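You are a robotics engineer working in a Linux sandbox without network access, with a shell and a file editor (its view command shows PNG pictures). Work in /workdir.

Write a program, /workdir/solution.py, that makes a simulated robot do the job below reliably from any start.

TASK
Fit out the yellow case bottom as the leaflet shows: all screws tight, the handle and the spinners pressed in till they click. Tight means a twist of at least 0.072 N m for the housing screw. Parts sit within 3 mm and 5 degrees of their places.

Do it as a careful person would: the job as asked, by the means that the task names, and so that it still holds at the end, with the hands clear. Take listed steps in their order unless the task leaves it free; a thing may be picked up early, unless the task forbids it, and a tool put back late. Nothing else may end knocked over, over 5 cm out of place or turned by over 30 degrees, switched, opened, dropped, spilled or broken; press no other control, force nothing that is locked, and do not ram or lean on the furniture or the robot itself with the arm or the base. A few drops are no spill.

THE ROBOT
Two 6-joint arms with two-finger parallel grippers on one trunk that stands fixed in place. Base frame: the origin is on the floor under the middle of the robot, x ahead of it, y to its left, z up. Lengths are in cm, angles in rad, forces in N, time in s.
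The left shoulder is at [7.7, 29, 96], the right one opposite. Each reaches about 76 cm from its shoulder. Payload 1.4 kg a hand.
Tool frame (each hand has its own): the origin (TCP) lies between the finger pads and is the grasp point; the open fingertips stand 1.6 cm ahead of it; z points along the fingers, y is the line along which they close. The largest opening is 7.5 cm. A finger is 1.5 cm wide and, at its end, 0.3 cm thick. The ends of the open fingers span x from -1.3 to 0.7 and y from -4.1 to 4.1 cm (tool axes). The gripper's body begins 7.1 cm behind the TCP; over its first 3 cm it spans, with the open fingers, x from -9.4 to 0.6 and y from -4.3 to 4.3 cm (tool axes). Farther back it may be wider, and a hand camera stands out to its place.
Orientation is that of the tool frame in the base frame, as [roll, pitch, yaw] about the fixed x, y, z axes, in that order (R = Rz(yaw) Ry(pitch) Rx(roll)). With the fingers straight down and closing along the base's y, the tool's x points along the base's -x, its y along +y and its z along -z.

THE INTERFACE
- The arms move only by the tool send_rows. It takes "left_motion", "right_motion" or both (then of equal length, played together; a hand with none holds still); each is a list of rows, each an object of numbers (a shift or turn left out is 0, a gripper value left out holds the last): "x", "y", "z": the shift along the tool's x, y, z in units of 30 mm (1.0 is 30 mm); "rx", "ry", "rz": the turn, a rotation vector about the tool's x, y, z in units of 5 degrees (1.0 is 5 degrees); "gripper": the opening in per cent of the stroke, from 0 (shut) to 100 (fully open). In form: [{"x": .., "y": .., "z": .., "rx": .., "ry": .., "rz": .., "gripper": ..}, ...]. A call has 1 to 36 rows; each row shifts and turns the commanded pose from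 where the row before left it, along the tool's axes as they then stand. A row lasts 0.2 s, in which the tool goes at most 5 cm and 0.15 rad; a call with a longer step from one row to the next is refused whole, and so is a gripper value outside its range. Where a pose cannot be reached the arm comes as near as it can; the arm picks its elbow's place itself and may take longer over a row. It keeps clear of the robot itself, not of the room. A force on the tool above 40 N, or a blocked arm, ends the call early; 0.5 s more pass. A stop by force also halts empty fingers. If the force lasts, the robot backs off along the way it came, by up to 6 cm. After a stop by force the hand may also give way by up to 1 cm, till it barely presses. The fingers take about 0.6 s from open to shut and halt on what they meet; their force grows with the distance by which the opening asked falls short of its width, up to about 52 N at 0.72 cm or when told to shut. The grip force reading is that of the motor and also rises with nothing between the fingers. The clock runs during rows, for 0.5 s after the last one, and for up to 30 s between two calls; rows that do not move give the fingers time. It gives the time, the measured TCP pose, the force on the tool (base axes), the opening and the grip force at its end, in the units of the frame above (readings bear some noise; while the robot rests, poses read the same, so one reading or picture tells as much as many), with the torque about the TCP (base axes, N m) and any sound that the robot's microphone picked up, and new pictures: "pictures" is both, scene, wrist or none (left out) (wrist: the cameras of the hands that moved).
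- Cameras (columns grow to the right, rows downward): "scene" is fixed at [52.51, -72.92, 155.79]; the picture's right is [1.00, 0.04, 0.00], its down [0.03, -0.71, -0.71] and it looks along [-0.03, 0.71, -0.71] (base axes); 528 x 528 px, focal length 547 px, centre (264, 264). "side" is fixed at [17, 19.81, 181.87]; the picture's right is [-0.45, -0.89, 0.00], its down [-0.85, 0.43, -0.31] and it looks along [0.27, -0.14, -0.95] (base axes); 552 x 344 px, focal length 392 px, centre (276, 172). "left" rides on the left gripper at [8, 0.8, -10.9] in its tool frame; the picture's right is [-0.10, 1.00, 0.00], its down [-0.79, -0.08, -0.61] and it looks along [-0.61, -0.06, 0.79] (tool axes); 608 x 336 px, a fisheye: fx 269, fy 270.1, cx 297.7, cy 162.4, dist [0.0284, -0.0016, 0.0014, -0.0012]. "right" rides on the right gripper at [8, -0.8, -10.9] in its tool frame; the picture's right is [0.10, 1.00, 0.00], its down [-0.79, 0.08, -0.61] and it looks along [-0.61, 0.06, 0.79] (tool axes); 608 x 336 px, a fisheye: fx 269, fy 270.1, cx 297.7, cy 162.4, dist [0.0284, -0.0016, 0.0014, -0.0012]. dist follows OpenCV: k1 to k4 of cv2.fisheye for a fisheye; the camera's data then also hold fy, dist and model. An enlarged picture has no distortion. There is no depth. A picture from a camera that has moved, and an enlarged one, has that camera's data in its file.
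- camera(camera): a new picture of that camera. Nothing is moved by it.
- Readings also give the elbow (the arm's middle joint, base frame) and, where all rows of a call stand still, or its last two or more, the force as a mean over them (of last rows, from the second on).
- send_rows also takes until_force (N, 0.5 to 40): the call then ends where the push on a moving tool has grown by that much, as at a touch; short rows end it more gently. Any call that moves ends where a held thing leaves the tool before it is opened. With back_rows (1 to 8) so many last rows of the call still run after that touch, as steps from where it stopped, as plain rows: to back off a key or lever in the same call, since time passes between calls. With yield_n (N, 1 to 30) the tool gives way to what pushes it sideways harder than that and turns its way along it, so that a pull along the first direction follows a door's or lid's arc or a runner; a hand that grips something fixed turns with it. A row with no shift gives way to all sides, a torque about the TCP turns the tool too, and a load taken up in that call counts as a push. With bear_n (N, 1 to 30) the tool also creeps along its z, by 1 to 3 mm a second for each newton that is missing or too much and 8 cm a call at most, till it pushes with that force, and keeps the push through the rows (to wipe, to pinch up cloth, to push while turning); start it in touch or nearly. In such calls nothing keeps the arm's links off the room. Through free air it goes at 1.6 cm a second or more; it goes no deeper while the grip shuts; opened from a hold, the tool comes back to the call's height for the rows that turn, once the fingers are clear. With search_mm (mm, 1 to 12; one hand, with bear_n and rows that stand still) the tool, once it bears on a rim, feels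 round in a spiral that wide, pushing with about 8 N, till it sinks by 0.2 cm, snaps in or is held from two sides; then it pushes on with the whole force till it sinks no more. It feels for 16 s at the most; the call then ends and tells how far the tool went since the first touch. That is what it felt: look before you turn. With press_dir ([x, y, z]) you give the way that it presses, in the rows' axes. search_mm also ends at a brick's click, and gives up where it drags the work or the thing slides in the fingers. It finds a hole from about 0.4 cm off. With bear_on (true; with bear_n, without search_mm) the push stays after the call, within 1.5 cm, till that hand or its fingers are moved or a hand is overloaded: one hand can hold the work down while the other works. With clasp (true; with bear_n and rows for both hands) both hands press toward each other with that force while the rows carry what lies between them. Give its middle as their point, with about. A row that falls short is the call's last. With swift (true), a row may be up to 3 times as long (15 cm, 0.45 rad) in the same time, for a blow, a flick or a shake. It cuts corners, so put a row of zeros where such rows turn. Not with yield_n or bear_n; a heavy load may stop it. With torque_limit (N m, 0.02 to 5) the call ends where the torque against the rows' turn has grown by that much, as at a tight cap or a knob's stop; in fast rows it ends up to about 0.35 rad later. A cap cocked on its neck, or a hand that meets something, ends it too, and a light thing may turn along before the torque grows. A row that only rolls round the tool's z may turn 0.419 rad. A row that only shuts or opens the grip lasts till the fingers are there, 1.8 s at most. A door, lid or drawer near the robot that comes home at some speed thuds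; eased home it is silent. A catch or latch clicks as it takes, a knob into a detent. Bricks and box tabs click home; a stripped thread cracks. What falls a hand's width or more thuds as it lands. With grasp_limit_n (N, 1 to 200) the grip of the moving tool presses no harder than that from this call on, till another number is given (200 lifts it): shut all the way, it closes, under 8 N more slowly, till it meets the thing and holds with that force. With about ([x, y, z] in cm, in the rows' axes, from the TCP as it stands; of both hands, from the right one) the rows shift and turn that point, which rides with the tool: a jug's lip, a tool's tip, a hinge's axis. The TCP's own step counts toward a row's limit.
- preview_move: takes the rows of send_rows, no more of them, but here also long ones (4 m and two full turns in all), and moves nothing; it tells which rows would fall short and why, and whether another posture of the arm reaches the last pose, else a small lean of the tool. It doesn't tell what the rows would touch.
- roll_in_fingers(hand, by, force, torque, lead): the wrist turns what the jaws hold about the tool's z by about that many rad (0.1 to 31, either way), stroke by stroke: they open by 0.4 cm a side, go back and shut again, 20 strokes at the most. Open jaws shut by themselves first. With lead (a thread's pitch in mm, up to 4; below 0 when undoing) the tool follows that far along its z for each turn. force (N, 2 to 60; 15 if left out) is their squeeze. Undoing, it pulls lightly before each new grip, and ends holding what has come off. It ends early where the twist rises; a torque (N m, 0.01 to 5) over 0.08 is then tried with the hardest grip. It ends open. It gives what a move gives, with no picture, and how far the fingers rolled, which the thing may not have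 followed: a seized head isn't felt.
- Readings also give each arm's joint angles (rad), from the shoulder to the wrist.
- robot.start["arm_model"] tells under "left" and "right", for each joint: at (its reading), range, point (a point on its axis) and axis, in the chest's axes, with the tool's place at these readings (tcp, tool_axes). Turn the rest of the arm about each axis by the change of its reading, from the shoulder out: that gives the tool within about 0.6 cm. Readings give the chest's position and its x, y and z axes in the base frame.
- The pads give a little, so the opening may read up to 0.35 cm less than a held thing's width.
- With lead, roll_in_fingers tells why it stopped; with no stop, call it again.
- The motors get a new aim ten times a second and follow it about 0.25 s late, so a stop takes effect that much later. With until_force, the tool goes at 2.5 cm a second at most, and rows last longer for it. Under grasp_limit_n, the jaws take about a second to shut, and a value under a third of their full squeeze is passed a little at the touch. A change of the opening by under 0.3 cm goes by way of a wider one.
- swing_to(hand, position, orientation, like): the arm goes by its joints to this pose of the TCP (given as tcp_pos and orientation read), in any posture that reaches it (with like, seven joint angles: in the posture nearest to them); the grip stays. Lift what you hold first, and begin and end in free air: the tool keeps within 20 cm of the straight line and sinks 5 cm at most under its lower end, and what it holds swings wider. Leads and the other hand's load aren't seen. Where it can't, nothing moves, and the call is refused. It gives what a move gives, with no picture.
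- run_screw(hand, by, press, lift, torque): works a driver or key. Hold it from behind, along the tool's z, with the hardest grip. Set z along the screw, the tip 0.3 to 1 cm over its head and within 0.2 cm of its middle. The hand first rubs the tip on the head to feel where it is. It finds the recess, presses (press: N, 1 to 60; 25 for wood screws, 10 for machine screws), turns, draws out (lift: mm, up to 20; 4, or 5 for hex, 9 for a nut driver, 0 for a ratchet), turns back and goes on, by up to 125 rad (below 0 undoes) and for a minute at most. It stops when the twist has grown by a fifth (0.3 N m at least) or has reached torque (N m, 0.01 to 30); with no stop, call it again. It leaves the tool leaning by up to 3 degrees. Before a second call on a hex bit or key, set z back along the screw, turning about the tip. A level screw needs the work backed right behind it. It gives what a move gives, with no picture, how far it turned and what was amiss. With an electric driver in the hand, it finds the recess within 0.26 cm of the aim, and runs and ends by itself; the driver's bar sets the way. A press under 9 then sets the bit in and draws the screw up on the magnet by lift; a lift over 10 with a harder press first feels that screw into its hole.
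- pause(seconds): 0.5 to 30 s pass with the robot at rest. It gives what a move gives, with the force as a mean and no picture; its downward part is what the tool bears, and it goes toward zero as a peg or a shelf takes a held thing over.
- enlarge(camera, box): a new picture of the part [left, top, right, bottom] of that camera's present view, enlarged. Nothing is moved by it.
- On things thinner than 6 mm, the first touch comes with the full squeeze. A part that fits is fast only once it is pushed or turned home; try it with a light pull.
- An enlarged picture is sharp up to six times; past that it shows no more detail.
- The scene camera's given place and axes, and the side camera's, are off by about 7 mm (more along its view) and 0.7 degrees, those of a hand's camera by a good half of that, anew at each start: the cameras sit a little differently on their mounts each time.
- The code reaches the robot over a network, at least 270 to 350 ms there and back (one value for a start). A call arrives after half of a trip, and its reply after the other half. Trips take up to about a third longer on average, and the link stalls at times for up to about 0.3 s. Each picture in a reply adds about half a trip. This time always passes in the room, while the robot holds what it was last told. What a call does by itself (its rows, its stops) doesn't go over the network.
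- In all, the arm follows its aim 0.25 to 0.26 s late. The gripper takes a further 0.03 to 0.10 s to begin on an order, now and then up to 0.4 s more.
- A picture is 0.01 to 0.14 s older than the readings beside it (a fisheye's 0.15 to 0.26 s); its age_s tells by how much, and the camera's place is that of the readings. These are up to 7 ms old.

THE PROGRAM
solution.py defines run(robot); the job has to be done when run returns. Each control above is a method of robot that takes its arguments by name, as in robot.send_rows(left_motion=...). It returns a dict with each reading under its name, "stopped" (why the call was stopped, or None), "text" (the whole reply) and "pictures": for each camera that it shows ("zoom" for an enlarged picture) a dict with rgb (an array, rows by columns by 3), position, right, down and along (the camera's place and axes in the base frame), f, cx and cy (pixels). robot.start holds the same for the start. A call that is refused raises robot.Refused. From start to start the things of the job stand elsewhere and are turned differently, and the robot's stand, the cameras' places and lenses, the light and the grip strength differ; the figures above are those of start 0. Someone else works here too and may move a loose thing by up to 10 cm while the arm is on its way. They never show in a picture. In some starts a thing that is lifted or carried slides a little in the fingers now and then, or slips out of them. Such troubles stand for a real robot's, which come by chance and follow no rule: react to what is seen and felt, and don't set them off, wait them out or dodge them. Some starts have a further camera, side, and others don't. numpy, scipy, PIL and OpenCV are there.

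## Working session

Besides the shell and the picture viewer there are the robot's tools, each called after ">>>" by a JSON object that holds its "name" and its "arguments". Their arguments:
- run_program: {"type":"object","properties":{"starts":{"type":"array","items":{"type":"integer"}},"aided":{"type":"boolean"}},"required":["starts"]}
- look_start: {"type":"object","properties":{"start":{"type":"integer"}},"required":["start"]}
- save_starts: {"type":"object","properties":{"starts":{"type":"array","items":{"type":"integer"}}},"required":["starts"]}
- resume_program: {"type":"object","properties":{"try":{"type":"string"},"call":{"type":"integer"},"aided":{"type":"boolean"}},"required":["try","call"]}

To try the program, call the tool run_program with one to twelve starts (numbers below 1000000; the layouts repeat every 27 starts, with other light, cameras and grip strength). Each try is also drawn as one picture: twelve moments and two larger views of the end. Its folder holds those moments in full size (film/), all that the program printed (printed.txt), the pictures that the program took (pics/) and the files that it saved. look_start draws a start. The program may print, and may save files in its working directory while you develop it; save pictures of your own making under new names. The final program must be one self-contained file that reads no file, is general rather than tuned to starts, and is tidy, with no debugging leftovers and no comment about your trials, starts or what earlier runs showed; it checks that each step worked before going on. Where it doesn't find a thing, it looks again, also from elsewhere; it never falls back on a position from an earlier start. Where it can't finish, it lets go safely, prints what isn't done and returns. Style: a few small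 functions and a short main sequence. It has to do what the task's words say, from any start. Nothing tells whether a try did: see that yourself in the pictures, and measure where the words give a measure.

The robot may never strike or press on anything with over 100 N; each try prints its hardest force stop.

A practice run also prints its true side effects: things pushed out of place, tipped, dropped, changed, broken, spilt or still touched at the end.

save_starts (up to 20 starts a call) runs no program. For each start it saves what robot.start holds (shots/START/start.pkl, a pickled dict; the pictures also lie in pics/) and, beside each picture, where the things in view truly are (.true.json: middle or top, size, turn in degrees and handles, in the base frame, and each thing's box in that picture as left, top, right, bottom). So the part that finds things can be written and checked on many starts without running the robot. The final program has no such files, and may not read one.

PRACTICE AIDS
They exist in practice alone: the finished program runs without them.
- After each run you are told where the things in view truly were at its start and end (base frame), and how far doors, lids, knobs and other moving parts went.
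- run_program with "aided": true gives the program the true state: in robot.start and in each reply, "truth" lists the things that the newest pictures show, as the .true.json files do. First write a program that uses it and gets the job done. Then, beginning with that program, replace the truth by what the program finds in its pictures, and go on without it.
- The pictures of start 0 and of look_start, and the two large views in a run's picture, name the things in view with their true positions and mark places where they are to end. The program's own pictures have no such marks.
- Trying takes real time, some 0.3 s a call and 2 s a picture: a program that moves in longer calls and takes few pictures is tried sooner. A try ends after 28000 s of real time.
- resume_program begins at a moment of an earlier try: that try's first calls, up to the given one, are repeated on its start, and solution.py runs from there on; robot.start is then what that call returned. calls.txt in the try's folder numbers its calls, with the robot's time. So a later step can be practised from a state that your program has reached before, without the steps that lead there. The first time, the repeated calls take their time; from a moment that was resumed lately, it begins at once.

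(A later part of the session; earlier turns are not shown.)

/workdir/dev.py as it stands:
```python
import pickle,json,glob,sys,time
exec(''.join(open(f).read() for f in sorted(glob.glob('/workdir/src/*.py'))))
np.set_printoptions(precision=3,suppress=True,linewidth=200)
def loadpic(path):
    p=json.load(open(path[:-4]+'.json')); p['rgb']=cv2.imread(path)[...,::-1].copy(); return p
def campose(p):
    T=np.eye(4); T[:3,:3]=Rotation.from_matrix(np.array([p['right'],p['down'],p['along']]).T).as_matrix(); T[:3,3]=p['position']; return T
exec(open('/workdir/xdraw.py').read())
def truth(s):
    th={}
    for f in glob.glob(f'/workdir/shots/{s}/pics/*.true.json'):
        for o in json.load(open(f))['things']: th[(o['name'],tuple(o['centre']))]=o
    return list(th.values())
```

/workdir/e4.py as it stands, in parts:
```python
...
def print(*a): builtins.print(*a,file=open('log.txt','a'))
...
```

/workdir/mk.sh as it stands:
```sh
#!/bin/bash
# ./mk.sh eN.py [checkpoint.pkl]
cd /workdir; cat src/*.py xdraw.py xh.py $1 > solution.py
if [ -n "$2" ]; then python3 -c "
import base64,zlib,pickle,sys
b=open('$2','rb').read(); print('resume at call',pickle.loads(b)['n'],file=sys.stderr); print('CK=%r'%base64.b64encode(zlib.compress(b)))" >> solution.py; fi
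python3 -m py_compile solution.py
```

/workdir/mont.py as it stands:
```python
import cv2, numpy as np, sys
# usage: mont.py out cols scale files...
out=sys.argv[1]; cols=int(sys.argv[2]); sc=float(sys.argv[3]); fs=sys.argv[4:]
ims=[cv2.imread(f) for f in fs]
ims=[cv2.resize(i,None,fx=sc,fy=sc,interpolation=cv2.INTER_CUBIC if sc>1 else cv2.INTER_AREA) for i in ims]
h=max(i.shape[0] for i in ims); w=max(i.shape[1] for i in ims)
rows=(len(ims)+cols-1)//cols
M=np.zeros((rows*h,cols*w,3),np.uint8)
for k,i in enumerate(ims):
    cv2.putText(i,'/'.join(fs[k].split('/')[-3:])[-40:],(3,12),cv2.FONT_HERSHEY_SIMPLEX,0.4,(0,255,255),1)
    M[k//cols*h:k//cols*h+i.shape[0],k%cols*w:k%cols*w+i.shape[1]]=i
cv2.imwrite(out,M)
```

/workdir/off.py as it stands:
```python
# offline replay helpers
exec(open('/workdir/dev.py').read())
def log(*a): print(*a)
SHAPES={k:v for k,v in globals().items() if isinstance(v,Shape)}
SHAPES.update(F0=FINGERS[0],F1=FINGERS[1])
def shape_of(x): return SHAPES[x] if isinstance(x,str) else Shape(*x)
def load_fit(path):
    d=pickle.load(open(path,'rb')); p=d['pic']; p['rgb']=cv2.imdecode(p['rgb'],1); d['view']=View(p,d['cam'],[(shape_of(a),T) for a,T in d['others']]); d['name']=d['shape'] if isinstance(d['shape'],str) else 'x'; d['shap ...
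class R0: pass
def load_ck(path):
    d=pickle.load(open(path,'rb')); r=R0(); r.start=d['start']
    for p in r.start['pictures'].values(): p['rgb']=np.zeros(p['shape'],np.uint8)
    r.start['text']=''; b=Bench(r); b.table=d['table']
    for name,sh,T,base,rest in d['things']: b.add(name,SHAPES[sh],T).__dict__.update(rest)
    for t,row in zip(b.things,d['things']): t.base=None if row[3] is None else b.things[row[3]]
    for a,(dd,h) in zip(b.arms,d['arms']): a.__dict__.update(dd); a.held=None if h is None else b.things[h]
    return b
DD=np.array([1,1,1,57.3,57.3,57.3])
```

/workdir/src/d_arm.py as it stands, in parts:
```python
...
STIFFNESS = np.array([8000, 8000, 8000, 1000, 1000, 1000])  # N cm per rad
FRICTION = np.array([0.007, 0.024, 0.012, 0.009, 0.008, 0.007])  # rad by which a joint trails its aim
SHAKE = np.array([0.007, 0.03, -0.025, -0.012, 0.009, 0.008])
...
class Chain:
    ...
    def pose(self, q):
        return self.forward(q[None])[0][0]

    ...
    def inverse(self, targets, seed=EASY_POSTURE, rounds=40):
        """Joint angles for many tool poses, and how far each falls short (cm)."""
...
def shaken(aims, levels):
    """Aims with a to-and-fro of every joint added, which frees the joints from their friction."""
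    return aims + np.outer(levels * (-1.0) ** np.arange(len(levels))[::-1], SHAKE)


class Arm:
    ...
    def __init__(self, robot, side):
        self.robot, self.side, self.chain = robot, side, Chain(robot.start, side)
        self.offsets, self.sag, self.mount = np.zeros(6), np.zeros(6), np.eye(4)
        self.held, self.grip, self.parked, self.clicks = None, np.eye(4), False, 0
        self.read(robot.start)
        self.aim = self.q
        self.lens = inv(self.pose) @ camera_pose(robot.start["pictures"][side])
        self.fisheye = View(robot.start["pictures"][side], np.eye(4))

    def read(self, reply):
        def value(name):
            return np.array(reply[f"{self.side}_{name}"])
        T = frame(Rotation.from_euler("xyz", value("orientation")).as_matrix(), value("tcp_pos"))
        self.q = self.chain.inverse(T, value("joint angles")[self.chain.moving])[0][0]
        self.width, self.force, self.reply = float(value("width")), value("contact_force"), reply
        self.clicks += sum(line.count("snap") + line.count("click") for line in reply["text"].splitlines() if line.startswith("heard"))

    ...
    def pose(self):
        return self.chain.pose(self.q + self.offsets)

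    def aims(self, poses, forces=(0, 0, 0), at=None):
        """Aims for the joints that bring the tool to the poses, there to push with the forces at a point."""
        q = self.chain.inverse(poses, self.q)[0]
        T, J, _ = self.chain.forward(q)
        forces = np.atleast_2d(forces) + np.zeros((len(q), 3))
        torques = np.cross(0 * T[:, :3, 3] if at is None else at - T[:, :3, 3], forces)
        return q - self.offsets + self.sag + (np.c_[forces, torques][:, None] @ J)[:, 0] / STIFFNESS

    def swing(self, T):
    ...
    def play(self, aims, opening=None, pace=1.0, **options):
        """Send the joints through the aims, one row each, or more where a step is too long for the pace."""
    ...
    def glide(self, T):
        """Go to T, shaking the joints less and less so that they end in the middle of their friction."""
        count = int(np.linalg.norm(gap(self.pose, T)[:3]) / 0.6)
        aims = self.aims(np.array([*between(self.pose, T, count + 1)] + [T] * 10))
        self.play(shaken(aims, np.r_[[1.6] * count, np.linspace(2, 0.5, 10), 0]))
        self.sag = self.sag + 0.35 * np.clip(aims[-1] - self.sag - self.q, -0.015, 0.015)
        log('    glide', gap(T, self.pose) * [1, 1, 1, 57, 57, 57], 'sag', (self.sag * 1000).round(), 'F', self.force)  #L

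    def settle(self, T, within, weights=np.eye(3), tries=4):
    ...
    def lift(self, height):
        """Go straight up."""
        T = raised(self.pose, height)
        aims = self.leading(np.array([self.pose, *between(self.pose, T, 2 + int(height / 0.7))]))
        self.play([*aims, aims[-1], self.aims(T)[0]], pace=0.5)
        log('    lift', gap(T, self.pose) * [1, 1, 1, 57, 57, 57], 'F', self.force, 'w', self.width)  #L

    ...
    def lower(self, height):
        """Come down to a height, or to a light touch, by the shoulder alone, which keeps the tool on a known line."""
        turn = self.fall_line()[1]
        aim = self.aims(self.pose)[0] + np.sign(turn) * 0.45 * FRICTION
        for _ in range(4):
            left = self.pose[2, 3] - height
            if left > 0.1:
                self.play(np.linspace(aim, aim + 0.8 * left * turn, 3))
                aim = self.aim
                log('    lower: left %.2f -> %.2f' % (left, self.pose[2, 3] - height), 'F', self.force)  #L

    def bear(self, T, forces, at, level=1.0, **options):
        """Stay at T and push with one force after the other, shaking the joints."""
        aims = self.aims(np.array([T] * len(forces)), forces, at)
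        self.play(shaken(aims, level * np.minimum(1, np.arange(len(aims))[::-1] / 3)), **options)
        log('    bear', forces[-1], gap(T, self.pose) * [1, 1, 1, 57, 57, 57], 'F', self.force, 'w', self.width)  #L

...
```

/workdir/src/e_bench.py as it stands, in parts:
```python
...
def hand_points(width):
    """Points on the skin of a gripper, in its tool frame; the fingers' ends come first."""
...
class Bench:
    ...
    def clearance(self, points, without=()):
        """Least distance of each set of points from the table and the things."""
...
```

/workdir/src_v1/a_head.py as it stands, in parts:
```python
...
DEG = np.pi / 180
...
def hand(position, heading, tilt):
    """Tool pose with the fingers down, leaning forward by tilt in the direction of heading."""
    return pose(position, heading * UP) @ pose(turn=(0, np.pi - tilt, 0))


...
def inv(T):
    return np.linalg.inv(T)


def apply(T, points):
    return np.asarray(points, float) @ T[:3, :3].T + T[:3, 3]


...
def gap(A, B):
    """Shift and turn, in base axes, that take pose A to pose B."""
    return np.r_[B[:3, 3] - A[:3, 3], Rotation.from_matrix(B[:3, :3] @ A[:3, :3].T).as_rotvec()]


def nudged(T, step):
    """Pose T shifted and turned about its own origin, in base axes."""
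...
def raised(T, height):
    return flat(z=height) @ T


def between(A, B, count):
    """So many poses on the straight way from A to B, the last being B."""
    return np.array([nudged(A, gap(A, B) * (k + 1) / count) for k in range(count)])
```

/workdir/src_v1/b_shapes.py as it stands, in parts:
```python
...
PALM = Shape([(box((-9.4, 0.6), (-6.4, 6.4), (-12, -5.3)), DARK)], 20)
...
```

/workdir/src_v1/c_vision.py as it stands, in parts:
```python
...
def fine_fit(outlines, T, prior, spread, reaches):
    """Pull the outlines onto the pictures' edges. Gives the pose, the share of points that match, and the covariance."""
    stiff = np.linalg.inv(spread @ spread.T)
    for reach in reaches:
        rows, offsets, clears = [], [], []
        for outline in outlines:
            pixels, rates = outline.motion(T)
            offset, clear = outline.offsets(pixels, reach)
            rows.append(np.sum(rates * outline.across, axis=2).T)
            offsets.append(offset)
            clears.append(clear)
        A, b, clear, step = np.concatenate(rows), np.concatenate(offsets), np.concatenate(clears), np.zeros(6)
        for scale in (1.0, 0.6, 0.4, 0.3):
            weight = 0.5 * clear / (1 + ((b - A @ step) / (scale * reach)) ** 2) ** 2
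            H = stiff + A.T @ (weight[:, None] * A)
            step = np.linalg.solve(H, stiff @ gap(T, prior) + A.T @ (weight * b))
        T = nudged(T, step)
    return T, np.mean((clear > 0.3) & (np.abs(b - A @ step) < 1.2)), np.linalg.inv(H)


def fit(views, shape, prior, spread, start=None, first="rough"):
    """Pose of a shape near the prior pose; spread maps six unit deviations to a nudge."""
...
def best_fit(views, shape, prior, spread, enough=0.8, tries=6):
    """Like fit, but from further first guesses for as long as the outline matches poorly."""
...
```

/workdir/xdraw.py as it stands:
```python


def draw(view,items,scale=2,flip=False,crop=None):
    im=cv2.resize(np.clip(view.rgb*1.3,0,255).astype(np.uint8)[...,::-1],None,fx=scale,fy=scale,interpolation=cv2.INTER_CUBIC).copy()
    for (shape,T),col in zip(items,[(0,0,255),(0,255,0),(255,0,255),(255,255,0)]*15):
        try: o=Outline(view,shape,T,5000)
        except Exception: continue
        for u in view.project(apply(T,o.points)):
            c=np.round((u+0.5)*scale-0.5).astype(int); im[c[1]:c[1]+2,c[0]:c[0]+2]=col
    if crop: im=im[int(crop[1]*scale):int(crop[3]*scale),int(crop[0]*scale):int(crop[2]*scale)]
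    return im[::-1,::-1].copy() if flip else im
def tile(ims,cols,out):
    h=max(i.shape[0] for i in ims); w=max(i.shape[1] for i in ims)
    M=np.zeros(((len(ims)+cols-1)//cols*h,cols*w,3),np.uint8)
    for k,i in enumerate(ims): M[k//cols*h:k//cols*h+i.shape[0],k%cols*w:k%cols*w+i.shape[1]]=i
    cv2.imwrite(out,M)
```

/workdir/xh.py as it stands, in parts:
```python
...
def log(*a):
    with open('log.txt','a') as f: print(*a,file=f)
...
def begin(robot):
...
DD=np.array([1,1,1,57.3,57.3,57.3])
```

>>> {"name": "run_program", "arguments": {"starts": [13], "aided": true}}

```text
start 13: the program ran to its end; ended at 347 s after 203 calls; force stops 0; side effects: none; picture: runs/030_start13/film.png
truly, at the start (base frame, cm): case bottom middle [55.7, 1.4, 76.6], turned -92.0 degrees; swivel bush middle [46.6, -19.5, 75.2], turned -88.0 degrees; swivel bush middle [46.7, -23.5, 75.2], turned -88.0 degrees; wheel housing middle [54.9, 27.5, 75.1], turned -84.0 degrees; wheel housing middle [49.3, 38.5, 75.1], turned 126.0 degrees; swivel bush middle [46.8, -27.5, 75.2], turned -88.0 degrees; wheel housing middle [67.1, 28.6, 75.1], turned -89.0 degrees; swivel bush middle [46.9, -31.5, 75.2], turned -88.0 degrees; wheel housing middle [68.3, 37.8, 75.1], turned 92.0 degrees; housing screw middle [38.4, -20.9, 75.2], turned -97.0 degrees; twin spinner middle [56.6, -21.9, 78.3], turned -112.0 degrees; housing screw middle [37.9, -24.9, 75.2], turned -97.0 degrees; twin spinner middle [53.3, -30.3, 78.3], turned -112.0 degrees; housing screw middle [37.5, -28.8, 75.2], turned -97.0 degrees; twin spinner middle [65.0, -25.3, 78.3], turned -112.0 degrees; housing screw middle [37.0, -32.8, 75.2], turned -97.0 degrees
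truly, at the end (base frame, cm): case bottom middle [55.7, 1.4, 76.6], turned -92.0 degrees; swivel bush middle [46.6, -19.5, 75.2], turned -88.0 degrees; swivel bush middle [46.7, -23.5, 75.2], turned -88.0 degrees; wheel housing middle [54.9, 27.5, 75.1], turned -84.0 degrees; wheel housing middle [49.3, 38.5, 75.1], turned 126.0 degrees; swivel bush middle [46.8, -27.5, 75.2], turned -88.0 degrees; wheel housing middle [67.1, 28.6, 75.1], turned -89.0 degrees; swivel bush middle [46.9, -31.5, 75.2], turned -88.0 degrees; wheel housing middle [68.3, 37.8, 75.1], turned 92.0 degrees; housing screw middle [38.4, -20.9, 75.2], turned -97.0 degrees; twin spinner middle [56.6, -21.9, 78.3], turned -112.0 degrees; housing screw middle [37.9, -24.9, 75.2], turned -97.0 degrees; twin spinner middle [53.3, -30.3, 78.3], turned -112.0 degrees; housing screw middle [37.5, -28.8, 75.2], turned -97.0 degrees; twin spinner middle [65.0, -25.3, 78.3], turned -112.0 degrees; housing screw middle [37.0, -32.8, 75.2], turned -97.0 degrees
```

```bash
cd /workdir && cat runs/030_start13/log.txt
```

```text
none [-0.11 -0.01 -0.35  0.03  0.44 -0.09] x each [-0.08 -0.01  0.07]
none [-0.16 -0.01 -0.3   0.06  0.36 -0.09] x each [-0.   -0.04 -0.18]
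25 still calls [-0.16  0.02 -0.37  0.1   0.55  0.02] x each [-0.02 -0.05 -0.1 ]
25 out-back [-0.23 -0.09 -0.4   0.06  0.57 -0.17] x each [-0.19 -0.12 -0.03]
25 in-back [-0.13 -0.05 -0.26  0.11  0.34 -0.13] x each [-0.08 -0.04 -0.04]
36 in-back in 2 calls [-0.05 -0.03 -0.2   0.02  0.21 -0.05] x each [ 0.02 -0.14  0.14]
25 up-back [-0.22  0.02 -0.31  0.04  0.46 -0.1 ] x each [-0.24 -0.06 -0.09]
25 gripper [-0.17  0.06 -0.21  0.11  0.25  0.  ] x each [-0.   -0.11 -0.2 ]
12 yaw [-0.2  -0.02 -0.46 -0.06  0.46 -0.11] x each [-0.   -0.11 -0.09]
12 dithers [-0.11  0.16 -0.32  0.07  0.34 -0.13] x each [-0.1   0.03  0.02]
```

```bash
cd /workdir && cat > e18.py <<'EOF'
def run(robot):
    bench=begin(robot); arm=bench.left; base=arm.chain.points[0]; bench.right.swing(hand((26,-42,101),-.5,0))
    T=hand((base[0]+57,base[1],88),0,36*DEG)
    B=hand((base[0]+57*np.cos(.8),base[1]-57*np.sin(.8),88),-1.1,36*DEG)
    C=hand((38,30,88),-1.4,20*DEG)
    def probe(tag,T,sw=True):
        e=[]
        for k in range(3):
            arm.play(shaken(arm.aims(np.array([T]*11)),np.r_[np.linspace(2,.5,10),0])); e.append(gap(T,arm.pose)*DD)
        log(tag,np.mean(e,0))
        if sw: arm.swing(T)
    go=lambda P,pace=.9: arm.play([arm.aims(P)[0]]*3,pace=pace)
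    arm.swing(B); probe('B none',B); arm.swing(T); probe('T none',T)
    go(B); probe('T->B',B); go(T); probe('B->T',T)
    for k in range(4): go(B); go(T)
    probe('4x T->B->T',T)
    for k in range(4): go(C); go(T)
    probe('4x T->C->T',T)
    for k in range(4): go(C); go(B); go(T)
    probe('4x T->C->B->T',T)
    for k in range(4):
        arm.play(shaken(arm.aims(between(T,raised(T,-3),6)),np.full(6,1.6))); go(T)
    probe('4x shaken down',T)
    for k in range(4):
        arm.play(shaken(arm.aims(np.array([raised(T,2)]*11)),np.r_[np.linspace(2,.5,10),0])); arm.lower(87); arm.lift(2.5)
    probe('4x lower lift',T)
    D=hand((40,50,76.2),.5,30*DEG); arm.swing(raised(D,3)); probe('D none',raised(D,3))
    for k in range(4):
        arm.lower(75); arm.bear(arm.pose,[(0,0,-6)]*6,arm.pose[:3,3],.7); arm.lift(3)
    probe('4x table',raised(D,3))
EOF
./mk.sh e18.py
```

```text
(no output)
```

>>> {"name": "run_program", "arguments": {"starts": [13], "aided": true}}

```text
start 13: the program ran to its end; ended at 352 s after 146 calls; force stops 0; side effects: none; picture: runs/031_start13/film.png
truly, at the start (base frame, cm): case bottom middle [55.7, 1.4, 76.6], turned -92.0 degrees; swivel bush middle [46.6, -19.5, 75.2], turned -88.0 degrees; swivel bush middle [46.7, -23.5, 75.2], turned -88.0 degrees; wheel housing middle [54.9, 27.5, 75.1], turned -84.0 degrees; wheel housing middle [49.3, 38.5, 75.1], turned 126.0 degrees; swivel bush middle [46.8, -27.5, 75.2], turned -88.0 degrees; wheel housing middle [67.1, 28.6, 75.1], turned -89.0 degrees; swivel bush middle [46.9, -31.5, 75.2], turned -88.0 degrees; wheel housing middle [68.3, 37.8, 75.1], turned 92.0 degrees; housing screw middle [38.4, -20.9, 75.2], turned -97.0 degrees; twin spinner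 middle [56.6, -21.9, 78.3], turned -112.0 degrees; housing screw middle [37.9, -24.9, 75.2], turned -97.0 degrees; twin spinner middle [53.3, -30.3, 78.3], turned -112.0 degrees; housing screw middle [37.5, -28.8, 75.2], turned -97.0 degrees; twin spinner middle [65.0, -25.3, 78.3], turned -112.0 degrees; housing screw middle [37.0, -32.8, 75.2], turned -97.0 degrees
truly, at the end (base frame, cm): case bottom middle [55.7, 1.4, 76.6], turned -92.0 degrees; swivel bush middle [46.6, -19.5, 75.2], turned -88.0 degrees; swivel bush middle [46.7, -23.5, 75.2], turned -88.0 degrees; wheel housing middle [54.9, 27.5, 75.1], turned -84.0 degrees; wheel housing middle [49.3, 38.5, 75.1], turned 126.0 degrees; swivel bush middle [46.8, -27.5, 75.2], turned -88.0 degrees; wheel housing middle [67.1, 28.6, 75.1], turned -89.0 degrees; swivel bush middle [46.9, -31.5, 75.2], turned -88.0 degrees; wheel housing middle [68.3, 37.8, 75.1], turned 92.0 degrees; housing screw middle [38.4, -20.9, 75.2], turned -97.0 degrees; twin spinner middle [56.6, -21.9, 78.3], turned -112.0 degrees; housing screw middle [37.9, -24.9, 75.2], turned -97.0 degrees; twin spinner middle [53.3, -30.3, 78.3], turned -112.0 degrees; housing screw middle [37.5, -28.8, 75.2], turned -97.0 degrees; twin spinner middle [65.0, -25.3, 78.3], turned -112.0 degrees; housing screw middle [37.0, -32.8, 75.2], turned -97.0 degrees
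```

```bash
cd /workdir && grep -v '^    ' runs/031_start13/log.txt; grep bear runs/031_start13/log.txt
```

```text
B none [-0.05  0.11 -0.32  0.36  0.25  0.12]
T none [-0.17 -0.02 -0.25  0.06  0.53 -0.01]
T->B [-0.03  0.05 -0.23  0.22  0.23  0.04]
B->T [-0.06 -0.05 -0.13  0.07  0.19 -0.1 ]
4x T->B->T [-0.09 -0.02 -0.19  0.04  0.15 -0.12]
4x T->C->T [-0.16 -0.02 -0.16  0.06  0.17 -0.1 ]
4x T->C->B->T [-0.21 -0.01 -0.18  0.06  0.34 -0.09]
4x shaken down [-0.05 -0.02 -0.21  0.14  0.27 -0.07]
4x lower lift [ 0.04  0.02 -0.29  0.09  0.27 -0.1 ]
D none [-0.02 -0.07 -0.14 -0.09  0.14  0.07]
4x table [-0.08 -0.07 -0.12 -0.08  0.3  -0.13]
    bear (0, 0, -6) [-0.   -0.06  0.03 -0.02 -0.08  0.15] F [-1.9 -0.4  5.9] w 7.48
    bear (0, 0, -6) [-0.01 -0.01  0.06  0.03 -0.05 -0.  ] F [-0.5 -1.1  5.7] w 7.48
    bear (0, 0, -6) [ 0.02 -0.04  0.05  0.04  0.15 -0.09] F [-0.9 -0.4  7.6] w 7.48
    bear (0, 0, -6) [ 0.04 -0.01  0.04 -0.08  0.15  0.06] F [-1.3  0.9  6.2] w 7.48
```

```bash
cd /workdir && R=runs/029_start13; sed -n 1,36p $R/log.txt | grep -e glide -e lower -e MOVED -e lift -e part -e closed | cut -c1-150; python3 - <<'EOF'
exec(open('off.py').read())
d=load_fit('runs/029_start13/fit046.pkl'); b=load_ck('runs/026_start13/ck_plan137.pkl'); arm=b.left
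T=[T for s,T in d['view'].others if s is PALM][0]; print(T[:3,3], arm.chain.inverse(T))
for pts in hand_points(5.1):
    for dz in (0,-1,-1.5):
        c=b.clearance(apply(raised(T,dz),pts)[:,None],[]); i=c.argmin(); print(dz,c[i],pts[i],apply(T,pts[i]))
EOF
ls $R/film; python3 mont.py pics/m.png 2 1.3 $R/film/00*.png runs/026_start13/film/09*.png
```

```text
    glide [-0.35  0.2  -0.27  0.17  0.57  0.14] sag [-0.  5. -5.  5.  1. -2.] F [-1.9  1.8 -0.2]
    glide [-0.29  0.34 -0.43  0.53  0.61 -0.1 ] sag [ -0.   8. -10.   7.   2.  -2.] F [-1.3  1.1 -0.2]
    glide [-0.2   0.13 -0.36  0.4   0.46  0.14] sag [ -0.   7. -12.   6.   1.  -3.] F [ 0.3  0.4 -0.3]
    glide [-0.27  0.11 -0.2   0.32  0.37 -0.05] sag [ -1.   9. -18.   7.   1.  -3.] F [-2.1  2.1 -0.7]
    glide [-0.32  0.19 -0.42  0.6   0.45 -0.01] sag [ -2.  10. -23.   7.   1.  -4.] F [ 1.5 -0.9 -1.4]
    lower: left 0.48 -> 0.05 F [ 0.3 -0.1  0.3]
   at part [-0.25  0.17  0.05  0.94  0.8  -0.04]
   closed 2.47 [-0.06  0.    0.37  0.5   0.26  0.1 ] 39.9
    lift [ 0.29 -0.1   0.72 -0.47 -0.35 -0.01] F [ 0.3 -0.1  0.1] w 2.47
   MOVED since reading 0.10 0.198
    glide [ 0.1   0.15 -0.19  0.22  0.28 -0.13] sag [ -1.   7. -19.   5.   1.  -2.] F [-0.8  0.4 -0.2]
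    glide [ 0.18 -0.03 -0.2   0.02  0.51 -0.07] sag [ -0.   2. -14.  -0.   2.  -1.] F [ 1.2 -1.2 -0.4]
    glide [ 0.02  0.05 -0.08  0.11  0.12  0.15] sag [ -0.   1. -12.  -1.   1.  -2.] F [-0.4  0.1 -0.4]
    lower: left 1.22 -> 0.92 F [-0.3  1.1  0. ]
    lower: left 0.92 -> 0.31 F [-1.7  1.3  1.2]
    lower: left 0.31 -> 0.29 F [-2.   1.   0.7]
    lower: left 0.29 -> 0.27 F [-1.2  0.9  1.2]
[ 47.257 -17.717  78.394] (array([[ 0.818,  1.252,  0.73 ,  0.509,  1.351, -0.266]]), array([0.]))
0 1.3563814100943996 [ 0.6  -2.55  1.6 ] [ 45.121 -19.234  76.794]
-1 0.9398728605495534 [ 0.6  -2.55  1.6 ] [ 45.121 -19.234  76.794]
-1.5 0.6759927869868002 [ 0.6  -2.55  1.6 ] [ 45.121 -19.234  76.794]
0 1.3393150562036236 [ 0.6   3.85 -2.5 ] [ 49.989 -14.309  79.926]
-1 0.8410842694952918 [ 0.6   4.45 -4.  ] [ 50.173 -13.199  81.086]
-1.5 0.34268713166856324 [ 0.6   4.45 -4.  ] [ 50.173 -13.199  81.086]
00_300s.png
01_317s.png
02_359s.png
03_372s.png
04_395s.png
05_443s.png
06_477s.png
07_529s.png
08_571s.png
09_601s.png
10_661s.png
11_702s.png
```

View /workdir/pics/m.png

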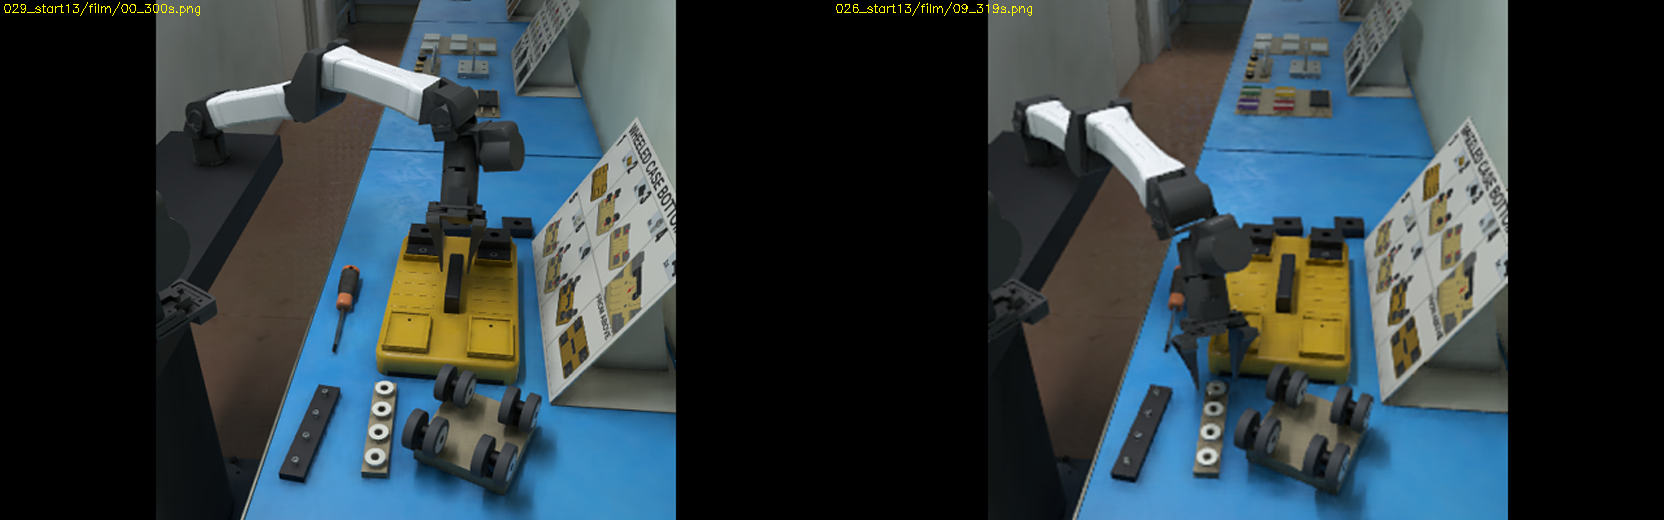

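```bash
cd /workdir && R=runs/029_start13; python3 mont.py pics/m.png 4 0.62 $R/fit047.jpg $R/fit048.jpg $R/fit056.jpg $R/fit062.jpg $R/fit076.jpg $R/fit081.jpg $R/fit085.jpg $R/fit086.jpg; ls $R/p*.jpg $R/ck*
```

```text
runs/029_start13/ck_in161.pkl
runs/029_start13/ck_in216.pkl
runs/029_start13/ck_in259.pkl
runs/029_start13/ck_in297.pkl
runs/029_start13/ck_plan137.pkl
runs/029_start13/ck_plan183.pkl
runs/029_start13/ck_plan237.pkl
runs/029_start13/ck_plan267.pkl
runs/029_start13/ck_plan305.pkl
runs/029_start13/ck_put161.pkl
runs/029_start13/ck_put216.pkl
runs/029_start13/ck_put259.pkl
runs/029_start13/ck_put297.pkl
runs/029_start13/p161.jpg
runs/029_start13/p161p.jpg
runs/029_start13/p161r.jpg
runs/029_start13/p216.jpg
runs/029_start13/p216p.jpg
runs/029_start13/p216r.jpg
runs/029_start13/p259.jpg
runs/029_start13/p259r.jpg
runs/029_start13/p297.jpg
runs/029_start13/p297r.jpg
```

View /workdir/pics/m.png

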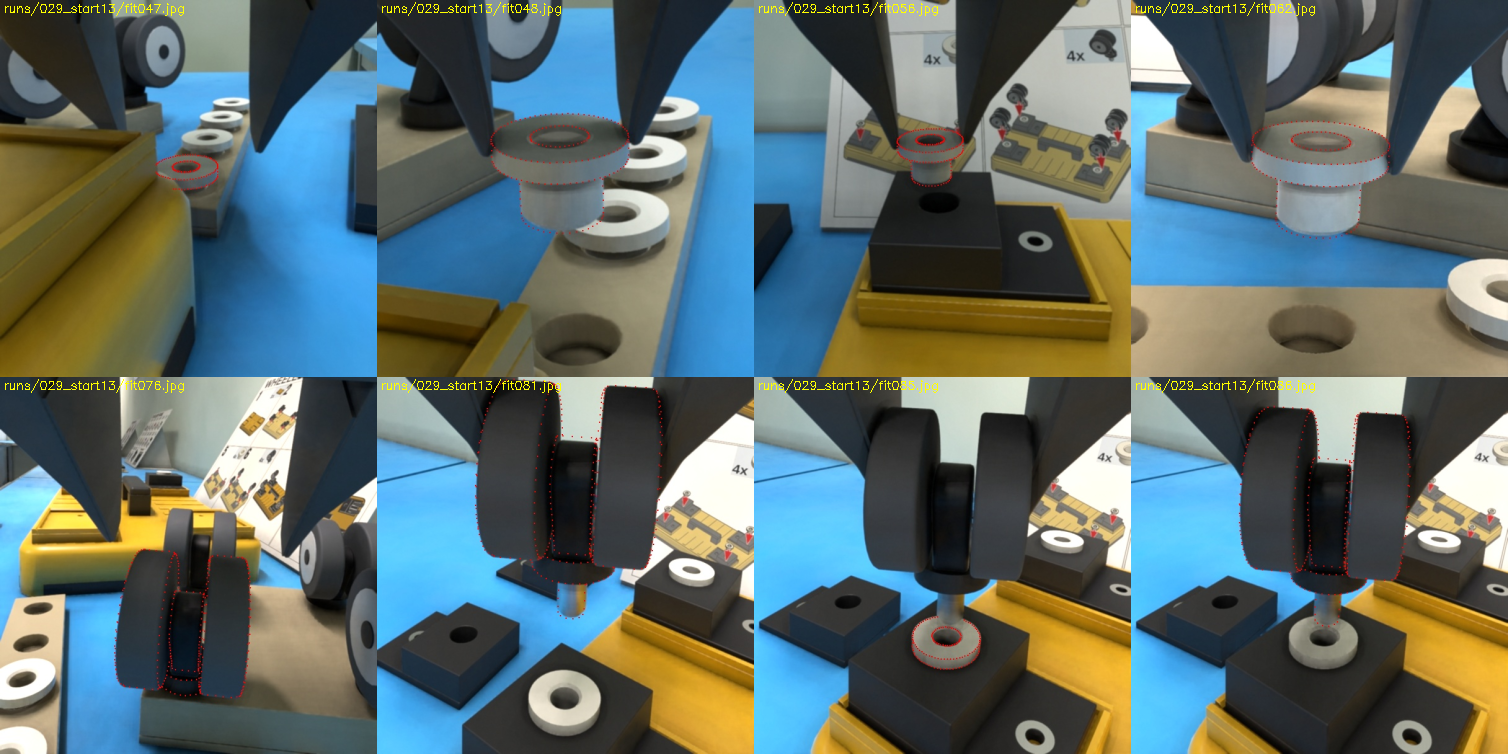

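```bash
cd /workdir && python3 - <<'EOF'
p='src/d_arm.py'; s=open(p).read()
s=s.replace("self.offsets, self.sag, self.mount = np.zeros(6), np.zeros(6), np.eye(4)","self.offsets, self.mount = np.zeros(6), np.eye(4)")
s=s.replace("q - self.offsets + self.sag + (","q - self.offsets + (")
s=s.replace('''        self.sag = self.sag + 0.35 * np.clip(aims[-1] - self.sag - self.q, -0.015, 0.015)
        log('    glide', gap(T, self.pose) * [1, 1, 1, 57, 57, 57], 'sag', (self.sag * 1000).round(), 'F', self.force)  #L
''','''        bound = np.array([0.35] * 3 + [0.01] * 3)
        self.aim = self.aims(nudged(T, 0.4 * np.clip(gap(T, self.pose), -bound, bound)))[0]
        log('    glide', gap(T, self.pose) * [1, 1, 1, 57, 57, 57], 'q2 %.2f' % self.q[2], 'F', self.force)  #L
''')
s=s.replace("FRICTION = np.array([0.007, 0.024,","FRICTION = np.array([0.007, 0.018,").replace("np.sign(turn) * 0.45 * FRICTION","np.sign(turn) * 0.7 * FRICTION")
open(p,'w').write(s)
p='src/c_vision.py'; s=open(p).read()
s=s.replace('''    return T, np.mean((clear > 0.3) & (np.abs(b - A @ step) < 1.2)), np.linalg.inv(H)''','''    counts = np.concatenate([np.where(outline.tones[0] != outline.tones[1], 1, 0.3) for outline in outlines])
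    return T, np.average((clear > 0.3) & (np.abs(b - A @ step) < 1.2), weights=counts), np.linalg.inv(H)''')
open(p,'w').write(s)
EOF
cat > t31.py <<'EOF'
exec(open('off.py').read())
from collections import defaultdict
out=defaultdict(list)
for f in sorted(glob.glob('runs/029_start13/fit0[4-9]*.pkl')+glob.glob('runs/025*/fit*.pkl')+glob.glob('runs/019*/fit*.pkl')):
    d=load_fit(f); T=d['res'][0]
    if '029' in f and int(f[-7:-4])>96: continue
    a=fit([d['view']],d['shape'],T,d['spread'],T,(3,))
    sz=min(3,np.ptp(d['shape'].points,axis=0).max()*.5); W=nudged(T,np.array([sz*.7,sz*.7,0,0,0,.2]))
    w=best_fit([d['view']],d['shape'],W,d['spread'],.9,3)
    out[d['name']].append((d['res'][1],a[1],w[1] if np.linalg.norm(gap(w[0],T)[:3])>.4 else -1))
for k,v in out.items():
    v=np.array(v); print(k); print(' old',np.sort(v[:,0]).round(2)); print(' new',np.sort(v[:,1]).round(2)); print(' wrong',np.sort(v[:,2]).round(2))
EOF
python3 t31.py
```

```text
x
 old [0.55 0.56 0.64 0.65 0.69 0.71 0.83 0.84 0.85 0.85]
 new [0.42 0.43 0.53 0.6  0.6  0.66 0.81 0.81 0.83 0.84]
 wrong [0.04 0.04 0.04 0.05 0.05 0.05 0.05 0.06 0.09 0.1 ]
SCREW
 old [0.46 0.47 0.48 0.52 0.55 0.56 0.6 ]
 new [0.39 0.4  0.41 0.5  0.5  0.52 0.56]
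 wrong [0.07 0.09 0.11 0.12 0.14 0.18 0.18]
CASE
 old [0.66 0.69 0.7  0.72 0.74 0.74 0.75 0.76 0.78 0.8  0.82 0.89]
 new [0.51 0.56 0.59 0.59 0.65 0.68 0.69 0.72 0.73 0.74 0.76 0.88]
 wrong [0.05 0.06 0.07 0.09 0.1  0.1  0.13 0.13 0.14 0.16 0.17 0.21]
HOUSING
 old [0.64 0.67 0.7  0.74 0.78 0.8  0.82 0.91 0.93 0.93]
 new [0.66 0.69 0.71 0.72 0.73 0.79 0.8  0.87 0.89 0.97]
 wrong [0.02 0.03 0.03 0.04 0.05 0.05 0.05 0.05 0.06 0.11]
HANDLE
 old [0.56 0.65 0.66 0.67 0.69]
 new [0.69 0.73 0.75 0.77 0.81]
 wrong [0.01 0.03 0.04 0.05 0.11]
BUSH
 old [0.33 0.37 0.41 0.41 0.41 0.42 0.43 0.45 0.48 0.5  0.53 0.56 0.57 0.59 0.6  0.62 0.65 0.65 0.69]
 new [0.22 0.23 0.23 0.24 0.25 0.26 0.3  0.33 0.35 0.36 0.42 0.48 0.49 0.49 0.55 0.59 0.6  0.61 0.63]
 wrong [0.   0.   0.   0.02 0.03 0.03 0.03 0.05 0.06 0.07 0.12 0.14 0.15 0.15 0.16 0.2  0.39 0.48 0.53]
SPINNER
 old [0.55 0.55 0.56 0.56 0.57 0.58 0.6  0.6  0.63 0.67]
 new [0.47 0.49 0.5  0.51 0.51 0.51 0.52 0.55 0.59 0.63]
 wrong [0.06 0.06 0.06 0.08 0.1  0.12 0.16 0.17 0.19 0.19]
```

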